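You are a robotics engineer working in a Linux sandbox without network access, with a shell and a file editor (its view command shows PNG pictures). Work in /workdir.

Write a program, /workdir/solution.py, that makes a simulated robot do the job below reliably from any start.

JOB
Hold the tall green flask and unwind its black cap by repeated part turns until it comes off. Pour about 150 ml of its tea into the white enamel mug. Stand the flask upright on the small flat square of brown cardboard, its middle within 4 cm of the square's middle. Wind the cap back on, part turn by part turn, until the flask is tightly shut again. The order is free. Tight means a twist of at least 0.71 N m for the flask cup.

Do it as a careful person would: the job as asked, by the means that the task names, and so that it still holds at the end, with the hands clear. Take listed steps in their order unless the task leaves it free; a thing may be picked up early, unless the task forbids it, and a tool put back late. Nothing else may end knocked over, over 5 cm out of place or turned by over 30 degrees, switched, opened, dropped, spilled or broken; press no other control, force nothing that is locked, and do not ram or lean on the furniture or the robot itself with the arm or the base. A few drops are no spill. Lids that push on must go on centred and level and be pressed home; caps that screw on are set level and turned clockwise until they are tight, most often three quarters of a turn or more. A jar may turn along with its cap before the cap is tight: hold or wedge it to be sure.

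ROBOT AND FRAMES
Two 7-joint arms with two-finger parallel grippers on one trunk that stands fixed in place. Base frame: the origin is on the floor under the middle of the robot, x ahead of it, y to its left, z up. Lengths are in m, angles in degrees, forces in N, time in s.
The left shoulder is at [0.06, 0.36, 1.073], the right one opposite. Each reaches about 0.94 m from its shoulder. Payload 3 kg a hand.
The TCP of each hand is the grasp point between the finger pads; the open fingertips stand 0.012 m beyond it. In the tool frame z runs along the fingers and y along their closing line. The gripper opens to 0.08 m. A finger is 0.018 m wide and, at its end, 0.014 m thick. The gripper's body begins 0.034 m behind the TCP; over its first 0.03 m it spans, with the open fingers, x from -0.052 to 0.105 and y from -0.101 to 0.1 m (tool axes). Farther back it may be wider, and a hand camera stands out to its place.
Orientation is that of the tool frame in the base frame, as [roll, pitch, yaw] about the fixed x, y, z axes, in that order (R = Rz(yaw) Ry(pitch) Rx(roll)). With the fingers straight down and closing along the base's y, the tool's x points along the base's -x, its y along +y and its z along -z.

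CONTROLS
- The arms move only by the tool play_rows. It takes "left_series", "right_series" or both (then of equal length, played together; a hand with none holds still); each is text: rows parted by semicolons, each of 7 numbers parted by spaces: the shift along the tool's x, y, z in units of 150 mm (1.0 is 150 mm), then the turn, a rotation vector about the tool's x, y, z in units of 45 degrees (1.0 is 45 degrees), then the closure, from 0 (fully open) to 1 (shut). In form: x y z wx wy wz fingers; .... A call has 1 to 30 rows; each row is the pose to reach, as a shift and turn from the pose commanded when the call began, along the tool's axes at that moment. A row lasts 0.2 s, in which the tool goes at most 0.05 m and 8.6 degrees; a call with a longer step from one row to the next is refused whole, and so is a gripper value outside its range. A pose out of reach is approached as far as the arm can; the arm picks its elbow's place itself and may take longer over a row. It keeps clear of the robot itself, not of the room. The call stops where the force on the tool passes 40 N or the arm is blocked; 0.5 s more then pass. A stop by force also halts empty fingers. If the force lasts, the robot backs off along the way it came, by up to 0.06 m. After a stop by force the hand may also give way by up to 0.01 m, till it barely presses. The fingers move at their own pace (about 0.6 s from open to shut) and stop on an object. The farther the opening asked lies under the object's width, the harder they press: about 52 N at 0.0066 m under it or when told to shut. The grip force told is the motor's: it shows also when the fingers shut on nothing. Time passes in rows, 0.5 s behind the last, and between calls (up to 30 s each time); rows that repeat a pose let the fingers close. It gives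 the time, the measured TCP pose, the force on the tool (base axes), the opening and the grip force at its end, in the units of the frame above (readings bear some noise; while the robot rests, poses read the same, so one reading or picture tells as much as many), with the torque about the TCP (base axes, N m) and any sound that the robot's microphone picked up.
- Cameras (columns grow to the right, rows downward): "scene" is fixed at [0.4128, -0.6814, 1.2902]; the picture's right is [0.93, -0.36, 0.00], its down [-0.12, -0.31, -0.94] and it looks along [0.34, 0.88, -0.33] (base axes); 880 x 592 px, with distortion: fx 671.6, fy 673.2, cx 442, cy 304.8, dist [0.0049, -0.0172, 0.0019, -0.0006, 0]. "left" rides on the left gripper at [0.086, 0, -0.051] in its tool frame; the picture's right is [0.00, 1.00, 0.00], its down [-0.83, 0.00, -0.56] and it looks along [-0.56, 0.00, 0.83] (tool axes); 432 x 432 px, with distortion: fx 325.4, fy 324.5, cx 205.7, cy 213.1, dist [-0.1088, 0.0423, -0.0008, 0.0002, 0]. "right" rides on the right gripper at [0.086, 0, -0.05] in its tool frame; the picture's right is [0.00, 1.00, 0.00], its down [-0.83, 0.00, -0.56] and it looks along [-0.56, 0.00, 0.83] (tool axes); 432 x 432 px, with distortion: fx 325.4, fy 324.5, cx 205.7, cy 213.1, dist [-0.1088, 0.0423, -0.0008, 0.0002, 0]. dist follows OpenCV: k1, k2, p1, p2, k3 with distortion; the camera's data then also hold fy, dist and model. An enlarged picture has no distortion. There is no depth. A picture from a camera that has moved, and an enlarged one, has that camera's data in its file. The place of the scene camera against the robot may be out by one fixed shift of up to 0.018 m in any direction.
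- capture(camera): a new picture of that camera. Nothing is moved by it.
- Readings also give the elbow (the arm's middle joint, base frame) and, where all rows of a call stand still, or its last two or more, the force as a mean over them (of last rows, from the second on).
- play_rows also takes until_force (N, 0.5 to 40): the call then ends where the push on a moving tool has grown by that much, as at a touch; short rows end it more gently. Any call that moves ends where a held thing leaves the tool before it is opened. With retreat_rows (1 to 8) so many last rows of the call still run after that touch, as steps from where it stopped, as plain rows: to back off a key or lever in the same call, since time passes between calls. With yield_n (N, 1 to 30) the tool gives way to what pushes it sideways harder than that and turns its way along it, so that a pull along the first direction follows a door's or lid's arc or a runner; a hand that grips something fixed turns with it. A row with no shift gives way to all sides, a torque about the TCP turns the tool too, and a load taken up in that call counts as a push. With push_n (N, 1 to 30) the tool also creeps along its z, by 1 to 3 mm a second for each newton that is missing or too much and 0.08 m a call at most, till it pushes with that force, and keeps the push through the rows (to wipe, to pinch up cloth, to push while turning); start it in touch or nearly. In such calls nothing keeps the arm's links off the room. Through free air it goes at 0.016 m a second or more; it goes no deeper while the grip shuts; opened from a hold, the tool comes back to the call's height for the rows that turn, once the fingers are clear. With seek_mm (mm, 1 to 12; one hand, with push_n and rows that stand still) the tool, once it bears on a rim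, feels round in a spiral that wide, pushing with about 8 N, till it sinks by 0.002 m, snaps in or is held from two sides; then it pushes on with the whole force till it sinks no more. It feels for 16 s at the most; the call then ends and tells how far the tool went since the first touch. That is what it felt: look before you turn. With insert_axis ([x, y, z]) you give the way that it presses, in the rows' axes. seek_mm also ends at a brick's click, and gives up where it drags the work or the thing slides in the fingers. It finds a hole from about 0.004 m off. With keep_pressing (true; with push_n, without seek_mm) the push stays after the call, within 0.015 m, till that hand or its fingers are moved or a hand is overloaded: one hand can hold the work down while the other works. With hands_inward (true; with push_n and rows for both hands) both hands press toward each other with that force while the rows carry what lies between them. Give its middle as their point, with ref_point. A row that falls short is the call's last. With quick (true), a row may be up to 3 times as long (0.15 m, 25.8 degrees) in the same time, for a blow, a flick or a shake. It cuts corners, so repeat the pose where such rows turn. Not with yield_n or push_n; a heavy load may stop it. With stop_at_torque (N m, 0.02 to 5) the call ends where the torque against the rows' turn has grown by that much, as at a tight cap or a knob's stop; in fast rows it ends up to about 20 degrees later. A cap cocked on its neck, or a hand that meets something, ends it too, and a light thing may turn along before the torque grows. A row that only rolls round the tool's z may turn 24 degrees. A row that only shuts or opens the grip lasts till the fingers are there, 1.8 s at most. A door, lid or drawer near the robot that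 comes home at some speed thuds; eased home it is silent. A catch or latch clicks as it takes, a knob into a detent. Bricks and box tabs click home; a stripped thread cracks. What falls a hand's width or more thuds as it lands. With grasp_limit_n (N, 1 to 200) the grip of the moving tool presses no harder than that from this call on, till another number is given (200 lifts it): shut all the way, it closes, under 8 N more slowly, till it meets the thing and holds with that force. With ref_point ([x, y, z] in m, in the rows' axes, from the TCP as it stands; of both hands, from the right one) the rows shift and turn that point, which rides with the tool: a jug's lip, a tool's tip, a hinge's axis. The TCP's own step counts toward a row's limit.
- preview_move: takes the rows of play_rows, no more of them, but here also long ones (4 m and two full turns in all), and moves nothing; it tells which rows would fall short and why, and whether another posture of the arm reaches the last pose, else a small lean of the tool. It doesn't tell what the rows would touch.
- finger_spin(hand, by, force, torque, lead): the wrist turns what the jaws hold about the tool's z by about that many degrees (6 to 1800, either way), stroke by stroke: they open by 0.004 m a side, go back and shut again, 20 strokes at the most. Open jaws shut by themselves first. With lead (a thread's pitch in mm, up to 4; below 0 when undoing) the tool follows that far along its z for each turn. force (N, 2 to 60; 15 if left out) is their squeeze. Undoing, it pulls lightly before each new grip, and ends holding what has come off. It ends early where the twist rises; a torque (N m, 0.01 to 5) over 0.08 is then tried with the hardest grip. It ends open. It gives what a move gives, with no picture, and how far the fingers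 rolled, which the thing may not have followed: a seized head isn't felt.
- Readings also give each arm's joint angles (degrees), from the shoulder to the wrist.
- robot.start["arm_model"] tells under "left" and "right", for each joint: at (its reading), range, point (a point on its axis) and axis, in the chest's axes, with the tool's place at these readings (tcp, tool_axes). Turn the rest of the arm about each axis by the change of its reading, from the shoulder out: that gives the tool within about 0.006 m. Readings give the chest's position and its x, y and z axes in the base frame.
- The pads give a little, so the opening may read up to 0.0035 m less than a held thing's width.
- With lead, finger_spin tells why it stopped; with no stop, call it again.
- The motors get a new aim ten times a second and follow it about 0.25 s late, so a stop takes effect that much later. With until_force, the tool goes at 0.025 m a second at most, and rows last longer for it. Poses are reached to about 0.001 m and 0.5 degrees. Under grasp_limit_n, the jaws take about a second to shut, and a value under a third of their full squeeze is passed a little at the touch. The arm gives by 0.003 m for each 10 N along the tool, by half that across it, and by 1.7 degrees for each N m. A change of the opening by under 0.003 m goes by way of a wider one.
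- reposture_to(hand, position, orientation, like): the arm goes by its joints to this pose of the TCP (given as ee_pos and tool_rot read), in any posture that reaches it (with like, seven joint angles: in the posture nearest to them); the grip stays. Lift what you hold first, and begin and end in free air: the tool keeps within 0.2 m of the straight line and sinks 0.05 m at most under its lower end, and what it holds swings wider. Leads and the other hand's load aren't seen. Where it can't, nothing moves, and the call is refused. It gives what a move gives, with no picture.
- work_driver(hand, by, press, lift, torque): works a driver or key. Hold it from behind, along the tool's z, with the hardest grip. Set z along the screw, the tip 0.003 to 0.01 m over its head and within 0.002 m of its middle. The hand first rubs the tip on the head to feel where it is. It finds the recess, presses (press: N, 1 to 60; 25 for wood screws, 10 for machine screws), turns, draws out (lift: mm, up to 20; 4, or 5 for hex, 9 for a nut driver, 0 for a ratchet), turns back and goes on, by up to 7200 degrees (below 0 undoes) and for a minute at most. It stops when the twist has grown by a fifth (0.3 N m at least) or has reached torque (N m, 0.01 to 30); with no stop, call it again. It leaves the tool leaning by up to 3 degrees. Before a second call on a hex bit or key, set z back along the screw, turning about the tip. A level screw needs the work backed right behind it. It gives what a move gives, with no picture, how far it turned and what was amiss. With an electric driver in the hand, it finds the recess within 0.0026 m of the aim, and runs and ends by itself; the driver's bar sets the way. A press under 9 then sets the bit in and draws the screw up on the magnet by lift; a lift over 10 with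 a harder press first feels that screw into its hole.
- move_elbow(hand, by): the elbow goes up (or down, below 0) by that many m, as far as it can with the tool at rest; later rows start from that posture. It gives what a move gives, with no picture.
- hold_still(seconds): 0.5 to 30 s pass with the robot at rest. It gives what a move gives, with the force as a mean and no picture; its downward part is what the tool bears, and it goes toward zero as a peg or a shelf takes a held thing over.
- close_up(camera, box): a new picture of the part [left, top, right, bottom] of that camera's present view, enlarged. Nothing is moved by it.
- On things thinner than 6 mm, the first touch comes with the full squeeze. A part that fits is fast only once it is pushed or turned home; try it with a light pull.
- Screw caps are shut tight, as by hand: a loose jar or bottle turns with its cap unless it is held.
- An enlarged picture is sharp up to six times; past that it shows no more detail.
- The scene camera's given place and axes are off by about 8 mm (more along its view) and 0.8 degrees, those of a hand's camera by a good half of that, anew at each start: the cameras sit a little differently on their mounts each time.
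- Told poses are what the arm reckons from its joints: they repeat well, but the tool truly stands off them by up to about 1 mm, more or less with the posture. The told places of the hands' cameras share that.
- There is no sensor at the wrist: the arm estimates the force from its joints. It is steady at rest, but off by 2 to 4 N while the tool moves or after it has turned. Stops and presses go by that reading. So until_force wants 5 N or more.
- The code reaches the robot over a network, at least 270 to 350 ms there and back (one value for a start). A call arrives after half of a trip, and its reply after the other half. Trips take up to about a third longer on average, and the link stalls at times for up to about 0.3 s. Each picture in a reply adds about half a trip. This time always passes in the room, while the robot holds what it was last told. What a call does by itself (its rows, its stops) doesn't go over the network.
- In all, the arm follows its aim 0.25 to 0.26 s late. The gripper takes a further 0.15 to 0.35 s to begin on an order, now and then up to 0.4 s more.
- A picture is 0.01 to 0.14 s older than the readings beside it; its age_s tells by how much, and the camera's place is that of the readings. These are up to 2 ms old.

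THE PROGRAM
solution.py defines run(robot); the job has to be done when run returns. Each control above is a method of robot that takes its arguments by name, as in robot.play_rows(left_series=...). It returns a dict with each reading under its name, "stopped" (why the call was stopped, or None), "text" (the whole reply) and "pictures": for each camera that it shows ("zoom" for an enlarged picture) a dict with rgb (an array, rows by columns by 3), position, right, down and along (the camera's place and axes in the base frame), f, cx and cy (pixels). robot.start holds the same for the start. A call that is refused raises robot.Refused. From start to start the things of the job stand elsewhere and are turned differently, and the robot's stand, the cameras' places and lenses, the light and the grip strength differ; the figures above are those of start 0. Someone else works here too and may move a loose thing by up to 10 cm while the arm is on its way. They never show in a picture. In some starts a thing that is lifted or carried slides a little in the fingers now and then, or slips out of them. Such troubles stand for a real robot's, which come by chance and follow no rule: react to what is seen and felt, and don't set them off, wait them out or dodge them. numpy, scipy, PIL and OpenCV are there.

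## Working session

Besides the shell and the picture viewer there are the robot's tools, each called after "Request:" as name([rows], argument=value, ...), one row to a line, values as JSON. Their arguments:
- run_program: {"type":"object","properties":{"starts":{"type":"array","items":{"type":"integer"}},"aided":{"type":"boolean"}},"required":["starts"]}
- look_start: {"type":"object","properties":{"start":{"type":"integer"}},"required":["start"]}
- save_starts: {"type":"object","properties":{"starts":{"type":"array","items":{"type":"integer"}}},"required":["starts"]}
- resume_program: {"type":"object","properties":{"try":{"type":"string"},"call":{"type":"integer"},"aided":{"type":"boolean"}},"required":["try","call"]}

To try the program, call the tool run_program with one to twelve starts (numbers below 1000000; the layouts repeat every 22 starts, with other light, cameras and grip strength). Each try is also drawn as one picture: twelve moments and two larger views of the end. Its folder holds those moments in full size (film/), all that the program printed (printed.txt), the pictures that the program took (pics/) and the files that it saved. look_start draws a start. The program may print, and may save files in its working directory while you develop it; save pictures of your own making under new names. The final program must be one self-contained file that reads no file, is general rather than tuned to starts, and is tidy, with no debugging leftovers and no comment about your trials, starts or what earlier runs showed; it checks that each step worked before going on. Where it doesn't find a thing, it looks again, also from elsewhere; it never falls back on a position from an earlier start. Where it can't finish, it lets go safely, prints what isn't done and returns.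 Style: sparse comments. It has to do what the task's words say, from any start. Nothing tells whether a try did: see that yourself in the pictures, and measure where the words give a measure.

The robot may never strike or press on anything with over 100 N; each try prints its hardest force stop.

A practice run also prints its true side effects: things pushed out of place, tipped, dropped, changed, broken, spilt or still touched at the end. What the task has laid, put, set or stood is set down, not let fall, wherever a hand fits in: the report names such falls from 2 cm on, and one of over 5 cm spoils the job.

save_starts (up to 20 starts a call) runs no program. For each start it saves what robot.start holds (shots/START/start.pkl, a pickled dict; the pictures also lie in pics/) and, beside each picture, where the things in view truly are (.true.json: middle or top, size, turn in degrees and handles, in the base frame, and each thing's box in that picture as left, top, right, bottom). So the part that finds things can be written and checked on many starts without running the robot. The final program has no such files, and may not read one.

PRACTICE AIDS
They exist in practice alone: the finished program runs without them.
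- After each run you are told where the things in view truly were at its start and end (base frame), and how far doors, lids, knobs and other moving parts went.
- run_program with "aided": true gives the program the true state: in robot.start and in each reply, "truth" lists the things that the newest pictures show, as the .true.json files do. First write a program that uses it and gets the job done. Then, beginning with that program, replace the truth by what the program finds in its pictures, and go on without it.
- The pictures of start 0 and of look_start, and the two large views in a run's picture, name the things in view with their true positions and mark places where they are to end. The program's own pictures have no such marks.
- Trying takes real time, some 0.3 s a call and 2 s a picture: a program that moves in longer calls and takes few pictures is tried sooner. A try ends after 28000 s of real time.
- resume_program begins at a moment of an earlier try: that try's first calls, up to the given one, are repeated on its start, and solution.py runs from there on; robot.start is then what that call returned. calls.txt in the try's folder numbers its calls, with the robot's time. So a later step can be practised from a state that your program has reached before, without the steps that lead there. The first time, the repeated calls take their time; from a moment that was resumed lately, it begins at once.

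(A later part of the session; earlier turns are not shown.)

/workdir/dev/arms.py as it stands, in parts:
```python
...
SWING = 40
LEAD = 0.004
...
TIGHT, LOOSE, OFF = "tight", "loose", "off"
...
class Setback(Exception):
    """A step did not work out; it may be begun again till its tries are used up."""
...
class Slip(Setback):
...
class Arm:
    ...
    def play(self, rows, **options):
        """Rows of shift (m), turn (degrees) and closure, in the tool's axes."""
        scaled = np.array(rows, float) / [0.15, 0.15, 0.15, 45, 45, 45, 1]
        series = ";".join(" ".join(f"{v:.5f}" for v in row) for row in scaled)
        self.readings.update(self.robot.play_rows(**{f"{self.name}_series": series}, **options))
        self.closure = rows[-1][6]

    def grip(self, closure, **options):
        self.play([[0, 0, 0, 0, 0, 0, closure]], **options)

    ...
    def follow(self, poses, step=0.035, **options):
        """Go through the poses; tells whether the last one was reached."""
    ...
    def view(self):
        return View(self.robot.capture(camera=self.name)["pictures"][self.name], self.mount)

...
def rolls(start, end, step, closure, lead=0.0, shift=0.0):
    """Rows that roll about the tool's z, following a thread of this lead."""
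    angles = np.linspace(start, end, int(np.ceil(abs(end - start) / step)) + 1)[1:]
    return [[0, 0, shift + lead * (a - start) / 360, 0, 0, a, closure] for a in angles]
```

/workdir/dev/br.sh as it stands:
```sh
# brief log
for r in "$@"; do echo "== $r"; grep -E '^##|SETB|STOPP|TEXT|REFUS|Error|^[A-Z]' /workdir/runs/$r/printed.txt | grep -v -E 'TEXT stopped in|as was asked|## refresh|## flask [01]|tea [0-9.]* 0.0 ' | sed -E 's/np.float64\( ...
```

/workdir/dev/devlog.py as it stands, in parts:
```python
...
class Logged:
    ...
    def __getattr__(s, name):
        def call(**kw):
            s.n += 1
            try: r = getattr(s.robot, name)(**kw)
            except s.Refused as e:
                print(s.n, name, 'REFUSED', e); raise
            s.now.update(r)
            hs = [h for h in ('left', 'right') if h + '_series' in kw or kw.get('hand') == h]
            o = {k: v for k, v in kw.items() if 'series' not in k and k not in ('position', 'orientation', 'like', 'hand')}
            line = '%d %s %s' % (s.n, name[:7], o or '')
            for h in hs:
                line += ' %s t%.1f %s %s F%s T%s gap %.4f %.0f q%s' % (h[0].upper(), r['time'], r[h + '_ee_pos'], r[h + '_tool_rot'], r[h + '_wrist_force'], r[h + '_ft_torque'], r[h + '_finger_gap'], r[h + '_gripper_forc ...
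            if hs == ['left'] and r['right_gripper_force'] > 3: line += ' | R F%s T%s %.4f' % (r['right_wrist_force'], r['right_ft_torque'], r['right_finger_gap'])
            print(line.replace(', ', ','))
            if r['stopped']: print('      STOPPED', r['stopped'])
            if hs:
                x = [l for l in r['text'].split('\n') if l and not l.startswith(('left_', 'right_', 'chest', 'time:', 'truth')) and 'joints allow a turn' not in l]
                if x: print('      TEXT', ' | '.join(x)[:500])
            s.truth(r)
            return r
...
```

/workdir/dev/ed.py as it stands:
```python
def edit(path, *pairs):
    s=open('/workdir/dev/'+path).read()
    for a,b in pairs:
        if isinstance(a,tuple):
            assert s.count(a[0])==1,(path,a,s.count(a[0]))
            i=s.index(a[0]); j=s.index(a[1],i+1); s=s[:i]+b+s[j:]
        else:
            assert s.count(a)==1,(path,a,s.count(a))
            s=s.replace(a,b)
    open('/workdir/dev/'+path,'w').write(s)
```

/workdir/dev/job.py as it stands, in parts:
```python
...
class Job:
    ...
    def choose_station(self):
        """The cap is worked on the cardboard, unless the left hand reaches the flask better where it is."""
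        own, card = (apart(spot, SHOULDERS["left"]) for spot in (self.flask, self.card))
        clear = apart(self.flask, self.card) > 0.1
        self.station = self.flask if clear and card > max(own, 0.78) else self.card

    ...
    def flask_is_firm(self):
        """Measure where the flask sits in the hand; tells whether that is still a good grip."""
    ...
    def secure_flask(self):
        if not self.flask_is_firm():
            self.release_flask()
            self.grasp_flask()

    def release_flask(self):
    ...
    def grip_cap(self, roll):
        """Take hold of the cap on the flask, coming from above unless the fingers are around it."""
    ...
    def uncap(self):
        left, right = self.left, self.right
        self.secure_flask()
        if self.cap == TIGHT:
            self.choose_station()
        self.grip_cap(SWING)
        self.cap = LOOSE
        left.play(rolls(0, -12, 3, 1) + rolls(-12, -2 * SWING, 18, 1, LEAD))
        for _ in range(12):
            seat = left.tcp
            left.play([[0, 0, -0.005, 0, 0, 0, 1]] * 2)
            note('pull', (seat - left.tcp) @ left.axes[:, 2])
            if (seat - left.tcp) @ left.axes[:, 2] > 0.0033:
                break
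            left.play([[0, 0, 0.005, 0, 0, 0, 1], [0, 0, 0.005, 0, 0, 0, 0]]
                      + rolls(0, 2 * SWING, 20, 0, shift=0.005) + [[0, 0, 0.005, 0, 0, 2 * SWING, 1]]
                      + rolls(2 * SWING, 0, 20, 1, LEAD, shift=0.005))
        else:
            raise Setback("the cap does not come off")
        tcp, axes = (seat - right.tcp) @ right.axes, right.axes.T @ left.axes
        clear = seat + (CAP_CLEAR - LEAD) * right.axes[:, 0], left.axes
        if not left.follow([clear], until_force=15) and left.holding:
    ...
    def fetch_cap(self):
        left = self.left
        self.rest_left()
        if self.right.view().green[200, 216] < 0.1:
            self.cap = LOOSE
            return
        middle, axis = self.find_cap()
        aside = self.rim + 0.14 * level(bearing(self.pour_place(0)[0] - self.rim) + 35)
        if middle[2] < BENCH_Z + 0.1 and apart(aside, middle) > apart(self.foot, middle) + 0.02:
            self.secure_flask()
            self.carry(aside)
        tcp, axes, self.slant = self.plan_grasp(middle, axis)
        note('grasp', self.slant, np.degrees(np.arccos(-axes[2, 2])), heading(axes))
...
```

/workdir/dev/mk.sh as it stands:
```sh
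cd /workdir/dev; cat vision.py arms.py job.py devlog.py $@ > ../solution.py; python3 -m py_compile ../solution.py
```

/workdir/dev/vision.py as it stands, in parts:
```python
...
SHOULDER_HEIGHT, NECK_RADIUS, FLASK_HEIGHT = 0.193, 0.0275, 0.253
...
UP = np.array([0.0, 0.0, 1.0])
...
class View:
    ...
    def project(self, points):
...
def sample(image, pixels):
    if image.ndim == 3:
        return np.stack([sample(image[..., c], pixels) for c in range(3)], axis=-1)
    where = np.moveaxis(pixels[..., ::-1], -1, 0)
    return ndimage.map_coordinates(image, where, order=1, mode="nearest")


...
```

View /workdir/pics/a.png

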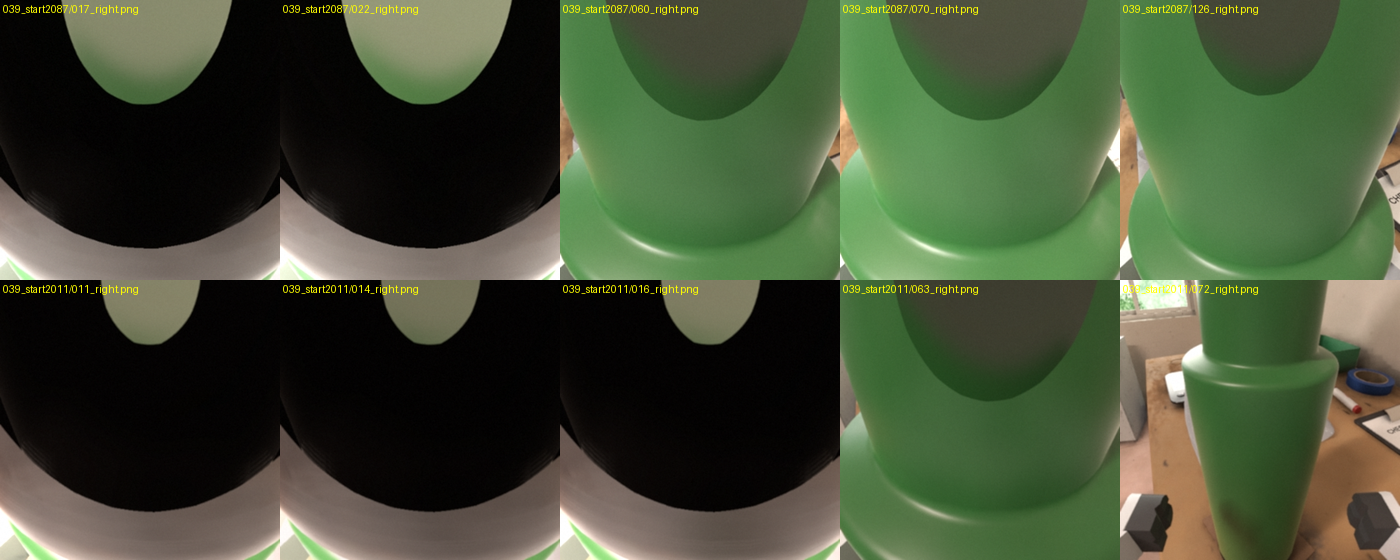

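```bash
cd /workdir/dev; python3 - <<'E'
from ed import edit
edit('job.py',('''                if not self.flask_is_firm():
                    raise Slip("the flask slid in the fingers")

    def set_down''','''                if not self.flask_is_firm() or (not self.grip_seen and self.flask_hangs_low()):
                    raise Slip("the flask slid in the fingers")

    def flask_hangs_low(self):
        """Feel for the bench, for when the camera sits too near the flask to show the grip."""
        right = self.right
        right.follow([(right.tcp - 0.011 * UP, right.axes)], step=0.003, until_force=8)
        return bool(right.stopped)

    def set_down'''),
('''        if self.right.view().green[200, 216] < 0.1:
''','''        view, neck = self.right.view(), self.foot + self.right.axes @ [SHOULDER_HEIGHT + 0.018, 0, -NECK_RADIUS]
        if sample(view.green, view.project([neck]))[0] < 0.1:
'''))
E
sh mk.sh; grep -h -A1 "until_force" ../runs/039_start2042/printed.txt | head -3 | cut -c1-200; grep -c STOPPED ../runs/039_start2042/printed.txt; grep -h STOPPED ../runs/03*/printed.txt | cut -c1-110 | sed -E 's/row [0-9]+//' | sort | uniq -c
```

```text
24 play_ro {'until_force': 8} R t31.4 [0.603,-0.1956,0.9651] [68.4,-89.5,164.1] F[1.0,-1.3,0.6] T[-0.26,-0.04,0.19] gap 0.0731 55 q[4,14,-2,141,128,75,19]
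      STOPPED stopped in row 3 (right hand): the force on the tool changed by as much as was asked; the commanded pose now lies on the row's line, as far along as the tool got
--
17
      4       STOPPED stopped in  (left hand): it sank and bears again, or is held from two sides; the commanded 
     10       STOPPED stopped in  (left hand): the force on the tool changed by as much as was asked; the comman
      4       STOPPED stopped in  (left hand): the force on the tool changed by as much as was asked; the command
      1       STOPPED stopped in  (left hand): the held thing left the tool; the commanded pose is now the measur
     28       STOPPED stopped in  (left hand): the torque grew by the amount asked; the commanded pose is now the
     54       STOPPED stopped in  (right hand): the force on the tool changed by as much as was asked; the comma
     64       STOPPED stopped in  (right hand): the force on the tool changed by as much as was asked; the comman
      1       STOPPED stopped in  (right hand): the force on the tool passed its limit at 40 N (the readings are 
      1       STOPPED stopped in  (right hand): the held thing left the tool; the commanded pose is now the measu
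```

```bash
cd /workdir; f=runs/031_start130555/printed.txt; n=$(grep -n 'passed its limit' $f | head -1 | cut -d: -f1); sed -n "$((n-22)),$((n+14))p" $f | grep -v -E 'capture|TEXT|flask cup' | cut -c1-170; echo; f=runs/039_start2084/printed.txt; n=$(grep -n 'SETBACK' $f | head -1 | cut -d: -f1); sed -n "$((n-12)),$((n+14))p" $f | grep -v -E 'capture|TEXT' | cut -c1-150
```

```text
## STEP uncap [ 0.7354 -0.0218  0.8   ] [ 0.748 -0.134  0.879] [ 0.612 -0.034  0.804]
## held [44.3  0.4  5.9] 0.77 0.26
## held [44.4  0.4  5.9] 0.77 0.25
45 play_ro {'until_force': 8} R t82.7 [0.6098,-0.0384,0.956] [-36.6,-90.0,-77.9] F[-0.9,0.5,-3.5] T[0.05,0.02,-0.15] gap 0.0731 59 q[16,23,3,128,129,69,22]
      STOPPED stopped in row 4 (right hand): the force on the tool changed by as much as was asked; the commanded pose now lies on the row's line, as far along as the too
      TRUE vacuum flask [0.613, -0.034, 0.93] 78.0 0 inhand [-26.    1.1   5.3]
## rest -0.0034
## lean 0
## held [44.5  0.4  6. ] 0.79 0.25
47 play_ro  L t88.8 [0.6123,-0.0327,1.1304] [-179.8,0.0,25.5] F[-0.8,0.6,-1.3] T[0.09,-0.01,-0.1] gap 0.0799 0 q[20,24,20,79,-8,79,-114] | R F[0.7,0.1,-3.8] T[0.11,0.09,0
48 play_ro  L t90.1 [0.612,-0.0332,1.0909] [179.7,0.0,25.6] F[-1.1,-0.8,-1.1] T[0.06,0.05,-0.14] gap 0.0799 0 q[19,24,20,85,-8,73,-114] | R F[-0.2,1.0,-3.2] T[0.09,0.16,-
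49 play_ro {'until_force': 22} L t92.8 [0.6127,-0.0335,1.0447] [-179.8,0.0,25.6] F[0.5,1.4,0.2] T[-0.13,0.05,0.16] gap 0.0799 0 q[19,26,20,89,-9,68,-114] | R F[-0.1,0.0,-
50 play_ro {'grasp_limit_n': 200} L t94.8 [0.6128,-0.0334,1.0449] [-179.9,0.0,25.6] F[0.9,0.1,-0.3] T[-0.21,-0.06,0.19] gap 0.0731 59 q[19,26,20,89,-9,68,-114] | R F[-1.8
      TRUE vacuum flask [0.613, -0.033, 0.93] 78.0 0 inhand [-25.9   0.8   6.1]
51 play_ro  L t97.1 [0.616,-0.0282,1.0461] [-180.0,-0.1,63.4] F[1.5,0.3,0.7] T[0.02,0.22,0.15] gap 0.0728 57 q[22,25,15,89,-7,67,-78] | R F[-1.2,1.5,-2.3] T[-0.1,0.11,-0.
      STOPPED stopped in row 8 (right hand): the force on the tool passed its limit at 40 N (the readings are from after the stop); the commanded pose is now the measured
      TRUE vacuum flask [0.613, -0.033, 0.931] 104.0 0 inhand [-25.4   0.6   9.2]
52 play_ro  L t98.4 [0.6158,-0.0287,1.0479] [179.9,-0.4,63.4] F[1.8,-0.4,-9.3] T[0.1,0.14,0.16] gap 0.0728 56 q[23,25,15,89,-7,67,-77] | R F[0.5,0.9,2.9] T[-0.01,0.05,0.0
      TRUE vacuum flask [0.613, -0.033, 0.932] 104.0 1 inhand [-26.2   0.5   9.4]
## pull 0.0018
53 play_ro  L t102.7 [0.6144,-0.0295,1.0484] [-180.0,-0.1,63.1] F[-2.1,-2.7,2.7] T[0.15,0.31,0.23] gap 0.0714 59 q[22,25,16,89,-8,68,-77] | R F[3.5,3.9,-4.6] T[0.13,0.23,
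      TRUE vacuum flask [0.613, -0.033, 0.931] 104.0 1 inhand [-25.6   0.1   8.5]
      TRUE cardboard scrap [0.611, -0.033, 0.802] 89.0 0 
54 play_ro  L t104.1 [0.6145,-0.0296,1.052] [179.8,-0.3,63.1] F[-0.7,-2.7,-1.7] T[0.07,0.18,0.13] gap 0.0714 58 q[22,25,16,88,-8,68,-77] | R F[1.7,3.4,-4.1] T[0.06,0.25,-

      TRUE cardboard scrap [0.711, -0.002, 0.802] 74.0 0 
      TRUE flask cup [0.707, 0.002, 1.04] -97.0 2 inhand [ 0.2 -0.1 11.1]
## pull 0.0061
38 play_ro {'until_force': 15} L t68.0 [0.7072,0.003,1.0563] [178.8,0.4,102.5] F[0.0,-0.9,-1.8] T[0.17,-0.1,0.1] gap 0.0725 65 q[23,37,9,68,-6,75,-46]
      STOPPED stopped in row 1 (left hand): the force on the tool changed by as much as was asked; the commanded pose now lies on the row's line, as f
      TRUE vacuum flask [0.711, 0.002, 0.936] -57.0 2 inhand [-19.9   0.1   6.5]
      TRUE flask cup [0.707, 0.003, 1.045] -97.0 2 inhand [ 0.1 -0.4 11.3]
39 play_ro {'until_force': 15} L t69.3 [0.7067,0.0016,1.0516] [178.9,0.5,102.5] F[-0.6,3.2,10.1] T[0.04,0.09,-0.1] gap 0.0725 65 q[23,37,9,68,-6,74,-4
      TRUE vacuum flask [0.711, 0.001, 0.932] -57.0 2 inhand [-19.3  -0.    7.3]
      TRUE flask cup [0.707, 0.001, 1.041] -97.0 2 inhand [-0.6 -0.  10.6]
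uncap: the cap does not come clear of the neck
## SETBACK uncap the cap does not come clear of the neck
40 play_ro  L t70.6 [0.7064,0.0005,1.0453] [179.3,0.6,102.4] F[0.1,-2.0,2.8] T[0.06,0.04,0.0] gap 0.0800 0 q[23,37,9,69,-6,73,-46] | R F[-0.4,0.4,-9.1
      TRUE vacuum flask [0.711, 0.003, 0.937] -57.0 2 inhand [-18.9   0.    6.6]
      TRUE flask cup [0.707, 0.004, 1.045] -97.0 2 
41 play_ro  L t72.4 [0.6879,0.0117,1.1592] [179.3,0.7,102.5] F[1.0,-0.7,-1.1] T[0.06,0.1,-0.03] gap 0.0800 0 q[23,33,9,59,-5,87,-46] | R F[0.2,0.4,-7.
      TRUE vacuum flask [0.711, 0.003, 0.936] -57.0 2 inhand [-19.5  -0.6   7. ]
      TRUE flask cup [0.707, 0.003, 1.045] -97.0 2 
42 play_ro  L t73.5 [0.6878,0.0116,1.1608] [179.2,0.8,102.5] F[0.5,-1.3,-1.4] T[0.17,0.04,0.13] gap 0.0800 0 q[23,33,9,59,-5,87,-46] | R F[-0.4,0.0,-6
43 repostu  L t76.1 [0.494,0.1769,1.2833] [-179.8,0.0,-179.8] F[-0.3,-0.1,-1.8] T[0.14,0.04,-0.03] gap 0.0800 0 q[10,-15,10,103,3,91,21] | R F[-0.5,-0
## STEP uncap [ 0.8814 -0.0209  0.8   ] [ 0.802 -0.14   0.879] [ 0.714 -0.002  0.804]
      TRUE vacuum flask [0.711, 0.002, 0.936] -57.0 2 inhand [-19.6   0.2   5.9]
## held [49.8  0.   4.8] 0.79 0.29
## held [49.9  0.1  4.7] 0.85 0.29
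```

```bash
cd /workdir; W=70 sh dev/br.sh 031_start130555 | sed -E 's/\|held [^|]*//g' | cut -c1-700; f=runs/031_start130555/printed.txt; sed -n '/^2[0-9] play/,/^44 /p' $f | grep -v -E 'capture|TEXT|cardboard|^## held' | sed -E 's/ q\[[^]]*\]//' | cut -c1-175 | head -60
```

```text
== 031_start130555
STEP survey None None None
STEP uncap [ 0.72 -0.03 0.8 ] [ 0.748 -0.134 0.879] [ 0.612 -0.034 0.8|flask 2 (([ 0.7354, -0.0218, 0.8 ]), ([-0., 0., 1.])) (([-0.1, -0. ]),|rest 0.0009|lean 0|pull 0.0013|pull 0.0016|pull 0.0018|pull 0.0018|pull 0.0045| STOPPED stopped in row 3 (left hand): the held thing left the tool; t|seat [ 0.2422 0.0004 -0.0006]
STEP fetch_cap [ 0.7354 -0.0218 0.8 ] [ 0.748 -0.134 0.879] [ 0.612 -0
STEP uncap [ 0.7354 -0.0218 0.8 ] [ 0.748 -0.134 0.879] [ 0.612 -0.034|rest -0.0034|lean 0| STOPPED stopped in row 8 (right hand): the force on the tool passed i| TEXT stops so far: 1, the hardest at 40 N | stopped in row 8 (right h| TEXT stops so far: 1, the hardest at 40 N|pull 0.0018| TEXT stops so far: 1, the hardest at 40 N| TEXT stops so far: 1, the hardest at 40 N|pull 0.0036| TEXT stops so far: 1, the hardest at 40 N|seat [0.2441 0.0005 0.0004]| TEXT stops so far: 1, the hardest at 40 N
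STEP pour [ 0.7354 -0.0218 0.8 ] [ 0.748 -0.134 0.879] [ 0.612 -0.034 | TEXT stops so far: 1, the hardest at 40 N|mug [ 0.7511 -0.1343 0.8804] [0.93]| TEXT stops so far: 1, the hardest at 40 N|SETBACK pour the flask slid in the fingers
STEP pour [ 0.7354 -0.0218 0.8 ] [ 0.7511 -0.1343 0.8804] [ 0.612 -0.0| TEXT stops so far: 1, the hardest at 40 N| TEXT stops so far: 1, the hardest at 40 N| TEXT stops so far: 1, the hardest at 40 N|flask 2 (([ 0.6316, -0.0579, 0.8 ]), ([-0., 0., 1.])) (([0.1, 0.6]), 0| TEXT stops so far: 1, the hardest at 40 N| TEXT stops so far: 1, the hardest at 40 N|mug [ 0.7511 -0.134 0.8808] [0.95]| TEXT stops so far: 1, the hardest at 40 N|mug [ 0.7511 -0.1336 0.8812] [0.83]| TEXT stops so far: 1, the hardest at 40 N| TEXT stops so far: 1, the hardest at 40 N| TEXT stops so far: 1, the hardest at 40 N| TEXT stops so far: 1, the hardest at 40 N| TEXT stops so far: 1, the hardest at 40 N| TEXT stops so
STEP seat_cap [ 0.6316 -0.0579 0.8 ] [ 0.7511 -0.1336 0.8812] [ 0.612 | TEXT stops so far: 1, the hardest at 40 N| TEXT stops so far: 1, the hardest at 40 N|rest 0.0003|lean 0| TEXT stops so far: 1, the hardest at 40 N| TEXT stops so far: 1, the hardest at 40 N| TEXT stops so far: 1, the hardest at 40 N| TEXT stops so far: 1, the hardest at 40 N|seated -0.0003| TEXT stops so far: 1, the hardest at 40 N
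STEP tighten [ 0.6316 -0.0579 0.8 ] [ 0.7511 -0.1336 0.8812] [ 0.612 -| TEXT stops so far: 1, the hardest at 40 N| TEXT stops so far: 1, the hardest at 40 N| TEXT stops so far: 1, the hardest at 40 N| TEXT stops so far: 1, the hardest at 40 N| TEXT stops so far: 1, the hardest at 40 N| TEXT stops so far: 1, the hardest at 40 N| TEXT stops so far: 1, the hardest at 40 N| TEXT stops so far: 1, the hardest at 40 N| TEXT stops so far: 1, the hardest at 40 N| TEXT stops so far: 1, the hardest at 40 N| STOPPED stopped in row 4 (left hand): the torque grew by the amount a| TEXT stops so far: 1, the hardest at 40 N | stopped in row 4 (left ha| TEXT stops so far: 1, the hardest at 40 N| TEXT stops so
STEP stand [ 0.6316 -0.0579 0.8 ] [ 0.7511 -0.1336 0.8812] [ 0.612 -0.| TEXT stops so far: 1, the hardest at 40 N| TEXT stops so far: 1, the hardest at 40 N| TEXT stops so far: 1, the hardest at 40 N| TEXT stops so far: 1, the hardest at 40 N|end (([ 0.6158, -0.037 , 0.8 ]), ([0.0132, 0.052 , 0.9986])) [ 0.612 -|
21 play_ro {'until_force': 8} R t31.1 [0.6096,-0.0387,0.9559] [126.6,-90.0,118.9] F[1.3,0.9,-1.9] T[-0.11,0.26,0.16] gap 0.0731 59
      STOPPED stopped in row 10 (right hand): the force on the tool changed by as much as was asked; the commanded pose now lies on the row's line, as far along as the tool go
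      TRUE vacuum flask [0.612, -0.034, 0.93] 78.0 0 inhand [-25.9   0.2   5.3]
      TRUE flask cup [0.612, -0.034, 1.036] 78.0 0 
## rest 0.0009
## lean 0
      TRUE flask cup [0.613, -0.034, 1.036] 78.0 0 
23 play_ro  L t37.2 [0.612,-0.0332,1.1273] [-180.0,0.1,25.5] F[-1.8,1.1,-4.7] T[-0.12,-0.16,-0.17] gap 0.0799 0 | R F[1.1,0.2,-4.4] T[-0.07,0.14,0.08] 0.0731
      TRUE flask cup [0.612, -0.034, 1.036] 78.0 0 
24 play_ro  L t38.5 [0.6126,-0.0328,1.0859] [180.0,0.1,25.7] F[-2.2,-0.3,-4.1] T[-0.08,-0.27,-0.25] gap 0.0799 0 | R F[1.1,0.0,-4.7] T[-0.11,0.21,0.14] 0.0731
25 play_ro {'until_force': 22} L t41.3 [0.6123,-0.0343,1.0421] [-179.9,-0.1,25.4] F[0.1,0.7,0.8] T[0.01,0.14,-0.05] gap 0.0799 0 | R F[0.7,0.1,-4.8] T[0.01,0.12,0.08] 0.0731
26 play_ro {'grasp_limit_n': 200} L t43.4 [0.6118,-0.0344,1.0418] [-179.9,0.0,25.4] F[-1.0,0.2,-0.3] T[-0.11,0.11,-0.15] gap 0.0715 59 | R F[1.2,2.5,-3.9] T[-0.16,0.2,-0.03] 0
      TRUE vacuum flask [0.613, -0.034, 0.93] 78.0 0 inhand [-26.1   1.2   5.4]
      TRUE flask cup [0.613, -0.033, 1.036] 78.0 0 inhand [ 1.7 -0.7  5.8]
27 play_ro  L t45.9 [0.612,-0.0342,1.0429] [-179.9,0.2,105.7] F[2.1,-2.6,1.6] T[-0.13,0.45,0.09] gap 0.0715 59 | R F[-2.0,2.9,-4.1] T[-0.24,-0.04,0.15] 0.0731
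      TRUE vacuum flask [0.612, -0.033, 0.931] 78.0 0 inhand [-25.    0.6   5.8]
      TRUE flask cup [0.612, -0.033, 1.037] 158.0 0 inhand [1.2 0.3 5.9]
28 play_ro  L t47.3 [0.6124,-0.0344,1.0442] [180.0,0.1,105.7] F[2.7,-2.7,-4.3] T[-0.22,0.35,0.08] gap 0.0715 58 | R F[-1.3,3.8,-0.4] T[-0.09,-0.13,0.13] 0.0731
      TRUE vacuum flask [0.613, -0.033, 0.932] 78.0 1 inhand [-25.4   1.1   5.8]
      TRUE flask cup [0.612, -0.033, 1.038] 158.0 1 inhand [ 1.5 -0.   6.2]
## pull 0.0013
29 play_ro  L t51.5 [0.6125,-0.0342,1.043] [-179.9,0.1,105.6] F[2.3,-1.4,1.7] T[-0.03,0.14,-0.04] gap 0.0720 58 | R F[-0.4,2.6,-2.7] T[-0.21,0.02,0.05] 0.0731
      TRUE vacuum flask [0.613, -0.034, 0.931] 78.0 0 inhand [-25.    1.2   5.5]
      TRUE flask cup [0.612, -0.033, 1.038] -123.0 0 inhand [ 1.3 -0.2  5. ]
30 play_ro  L t52.9 [0.6126,-0.0342,1.0446] [-179.9,0.0,105.5] F[2.9,-2.1,-6.7] T[0.06,0.07,-0.09] gap 0.0720 59 | R F[-1.0,2.2,3.0] T[-0.31,0.01,0.15] 0.0731
      TRUE vacuum flask [0.613, -0.034, 0.932] 78.0 0 inhand [-25.8   1.1   5.4]
      TRUE flask cup [0.612, -0.033, 1.039] -123.0 0 inhand [ 1.3 -0.2  5.6]
## pull 0.0016
31 play_ro  L t56.9 [0.6123,-0.0344,1.0439] [-179.9,0.1,105.3] F[3.2,-1.2,1.4] T[-0.11,0.36,0.03] gap 0.0725 59 | R F[-1.6,2.7,-3.3] T[-0.08,0.0,-0.01] 0.0731
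      TRUE vacuum flask [0.612, -0.034, 0.93] 78.0 0 inhand [-26.1   0.6   5.1]
      TRUE flask cup [0.612, -0.033, 1.038] -43.0 0 inhand [1.4 0.1 5.9]
32 play_ro  L t58.3 [0.612,-0.0344,1.0457] [179.9,0.1,105.2] F[2.5,-0.4,-6.7] T[-0.07,0.17,0.12] gap 0.0725 59 | R F[-1.9,0.8,1.7] T[-0.25,0.04,0.04] 0.0731
      TRUE vacuum flask [0.613, -0.034, 0.932] 78.0 0 inhand [-25.5   0.9   5.5]
      TRUE flask cup [0.612, -0.033, 1.04] -43.0 0 inhand [1.4 0.4 5.7]
## pull 0.0018
33 play_ro  L t62.6 [0.6122,-0.0343,1.0446] [-179.9,0.0,105.2] F[1.6,-0.3,2.2] T[-0.21,0.53,0.13] gap 0.0729 59 | R F[0.0,0.9,-4.3] T[-0.02,-0.11,-0.07] 0.0731
      TRUE vacuum flask [0.612, -0.034, 0.93] 78.0 0 inhand [-26.    0.4   5.4]
      TRUE flask cup [0.612, -0.034, 1.039] 37.0 0 inhand [ 0.3 -0.1  5.6]
34 play_ro  L t63.8 [0.6122,-0.0342,1.0464] [179.9,0.0,105.1] F[1.7,0.1,-7.4] T[-0.19,0.31,0.28] gap 0.0729 59 | R F[-0.1,0.6,2.2] T[0.08,0.0,-0.22] 0.0731
      TRUE vacuum flask [0.613, -0.034, 0.932] 78.0 0 inhand [-25.7   1.2   5.4]
      TRUE flask cup [0.612, -0.033, 1.041] 37.0 0 inhand [1.2 0.1 5.4]
## pull 0.0018
35 play_ro  L t68.1 [0.6121,-0.0338,1.0459] [179.8,0.1,105.6] F[0.4,1.7,2.1] T[-0.19,-0.04,0.13] gap 0.0731 59 | R F[0.1,0.4,-5.5] T[-0.12,0.07,-0.03] 0.0731
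      TRUE vacuum flask [0.612, -0.034, 0.93] 78.0 0 inhand [-26.2   0.3   5.3]
      TRUE flask cup [0.612, -0.033, 1.04] 117.0 1 inhand [0.8 0.1 5.9]
36 play_ro  L t69.4 [0.6121,-0.0343,1.0504] [179.8,0.1,105.4] F[0.5,0.3,1.4] T[-0.02,-0.01,0.09] gap 0.0731 58 | R F[-0.1,0.5,-4.1] T[-0.11,0.12,-0.03] 0.0731
      TRUE flask cup [0.612, -0.034, 1.045] 117.0 1 inhand [ 0.3 -0.   5.4]
## pull 0.0045
37 play_ro {'until_force': 15} L t72.5 [0.6118,-0.0342,1.1001] [179.5,0.2,105.5] F[0.8,-0.1,0.0] T[0.11,0.18,-0.01] gap 0.0000 42 | R F[0.9,0.5,-4.1] T[-0.06,0.0,0.05] 0.0731
      STOPPED stopped in row 3 (left hand): the held thing left the tool; the commanded pose is now the measured one
      TRUE flask cup [0.612, -0.034, 1.04] 116.0 0 inhand [ 0.3 -0.3 60.1]
## seat [ 0.2422  0.0004 -0.0006]
## STEP fetch_cap [ 0.7354 -0.0218  0.8   ] [ 0.748 -0.134  0.879] [ 0.612 -0.034  0.804]
39 play_ro  L t75.0 [0.6122,-0.0341,1.1] [179.6,0.2,105.5] F[0.8,-0.2,-0.4] T[0.19,0.13,0.02] gap 0.0799 0 | R F[0.8,1.8,-4.4] T[-0.08,0.06,0.01] 0.0731
40 play_ro  L t76.3 [0.611,-0.0344,1.1599] [179.6,0.2,105.4] F[0.8,-0.6,-0.1] T[0.13,0.12,0.03] gap 0.0799 0 | R F[0.7,1.5,-3.7] T[-0.09,0.1,-0.01] 0.0731
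      TRUE flask cup [0.613, -0.034, 1.04] 116.0 0 
41 repostu  L t78.7 [0.6358,0.2222,1.2277] [-179.9,0.2,-180.0] F[2.1,-0.6,2.3] T[0.04,0.2,0.19] gap 0.0799 0 | R F[0.7,1.3,-4.7] T[-0.18,-0.01,-0.02] 0.0731
      TRUE flask cup [0.612, -0.033, 1.04] 116.0 0 
## STEP uncap [ 0.7354 -0.0218  0.8   ] [ 0.748 -0.134  0.879] [ 0.612 -0.034  0.804]
```

```bash
cd /workdir; sed -i "s/and 'joints allow a turn' not in l/and 'joints allow a turn' not in l and 'stops so far' not in l/" dev/devlog.py; f=runs/031_start130555/printed.txt; sed -n '/^50 play/,/^56 /p' $f | grep -E '^[0-9]|TRUE (vac|flask)' | sed -E 's/ q\[[^]]*\]//' | cut -c1-100; grep -l 'STEP fetch_cap' runs/*/printed.txt | while read f; do if grep '## STEP' $f | grep -A1 fetch_cap | grep -q uncap; then echo $f; sed -n '/STEP fetch_cap/,$p' $f | grep -E 'STOPPED.*limit|## pull|STEP' | cut -c1-30 | tr '\n' '|' | cut -c1-400; echo; fi; done
```

```text
50 play_ro {'grasp_limit_n': 200} L t94.8 [0.6128,-0.0334,1.0449] [-179.9,0.0,25.6] F[0.9,0.1,-0.3] 
      TRUE vacuum flask [0.613, -0.033, 0.93] 78.0 0 inhand [-25.9   0.8   6.1]
51 play_ro  L t97.1 [0.616,-0.0282,1.0461] [-180.0,-0.1,63.4] F[1.5,0.3,0.7] T[0.02,0.22,0.15] gap 0
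      TRUE vacuum flask [0.613, -0.033, 0.931] 104.0 0 inhand [-25.4   0.6   9.2]
      TRUE flask cup [0.613, -0.034, 1.04] 131.0 0 inhand [-6.5 -0.1  6.1]
52 play_ro  L t98.4 [0.6158,-0.0287,1.0479] [179.9,-0.4,63.4] F[1.8,-0.4,-9.3] T[0.1,0.14,0.16] gap 
      TRUE vacuum flask [0.613, -0.033, 0.932] 104.0 1 inhand [-26.2   0.5   9.4]
      TRUE flask cup [0.613, -0.034, 1.042] 131.0 1 inhand [-6.  -0.1  5.9]
53 play_ro  L t102.7 [0.6144,-0.0295,1.0484] [-180.0,-0.1,63.1] F[-2.1,-2.7,2.7] T[0.15,0.31,0.23] g
      TRUE vacuum flask [0.613, -0.033, 0.931] 104.0 1 inhand [-25.6   0.1   8.5]
      TRUE flask cup [0.614, -0.031, 1.041] 166.0 1 inhand [-1.5  0.3  7.4]
54 play_ro  L t104.1 [0.6145,-0.0296,1.052] [179.8,-0.3,63.1] F[-0.7,-2.7,-1.7] T[0.07,0.18,0.13] ga
      TRUE flask cup [0.614, -0.031, 1.044] 166.0 1 inhand [-1.5  0.2  8. ]
55 play_ro {'until_force': 15} L t108.2 [0.6156,-0.0286,1.1294] [179.8,-0.5,63.3] F[0.8,0.8,-0.1] T[
      TRUE vacuum flask [0.613, -0.034, 0.931] 104.0 1 inhand [-25.6   0.8   9. ]
      TRUE flask cup [0.615, -0.03, 1.122] 166.0 1 inhand [-1.6  0.1  7.4]
56 capture {'camera': 'right'}
runs/021_start1/printed.txt
## STEP fetch_cap [ 0.6328 -0.|## STEP uncap [ 0.6328 -0.1136|## pull -0.0|## pull 0.0059|## STEP fetch_cap [ 0.6328 -0.|## STEP fetch_cap [ 0.6328 -0.|## STEP fetch_cap [ 0.6328 -0.|## STEP fetch_cap [ 0.6328 -0.|## STEP stand [ 0.6328 -0.1136|## STEP stand [ 0.6328 -0.1136|## STEP stand [ 0.6346 -0.108 |

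runs/022_start4/printed.txt
## STEP fetch_cap [ 0.7749 -0.|## STEP uncap [ 0.7749 -0.0044|## pull 0.0035|## STEP pour [ 0.7749 -0.0044 |## STEP seat_cap [ 0.7749 -0.0|## STEP fetch_cap [ 0.7749 -0.|## STEP lay_cap [ 0.7749 -0.00|## STEP fetch_cap [ 0.7749 -0.|## STEP fetch_cap [ 0.7749 -0.|## STEP fetch_cap [ 0.7749 -0.|## STEP fetch_cap [ 0.7749 -0.|## STEP stand [ 0.7749 -0.0044|

runs/031_start130555/printed.txt
## STEP fetch_cap [ 0.7354 -0.|## STEP uncap [ 0.7354 -0.0218|      STOPPED stopped in row 8|## pull 0.0018|## pull 0.0036|## STEP pour [ 0.7354 -0.0218 |## STEP pour [ 0.7354 -0.0218 |## STEP seat_cap [ 0.6316 -0.0|## STEP tighten [ 0.6316 -0.05|## STEP stand [ 0.6316 -0.0579|
```

```bash
cd /workdir/dev; python3 - <<'E'
from ed import edit
edit('job.py',(("        if self.cap == TIGHT:\n            self.choose_station()","            seat = left.tcp\n"),'''        if self.cap == TIGHT:
            self.choose_station()
            self.grip_cap(SWING)
            self.cap = LOOSE
            left.play(rolls(0, -12, 3, 1) + rolls(-12, -2 * SWING, 18, 1, LEAD))
        else:
            self.grip_cap(-SWING)
        for _ in range(12):
            if left.stopped:
                raise Setback("the cap jams")
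'''))
E
sh mk.sh
```

```text
(no output)
```

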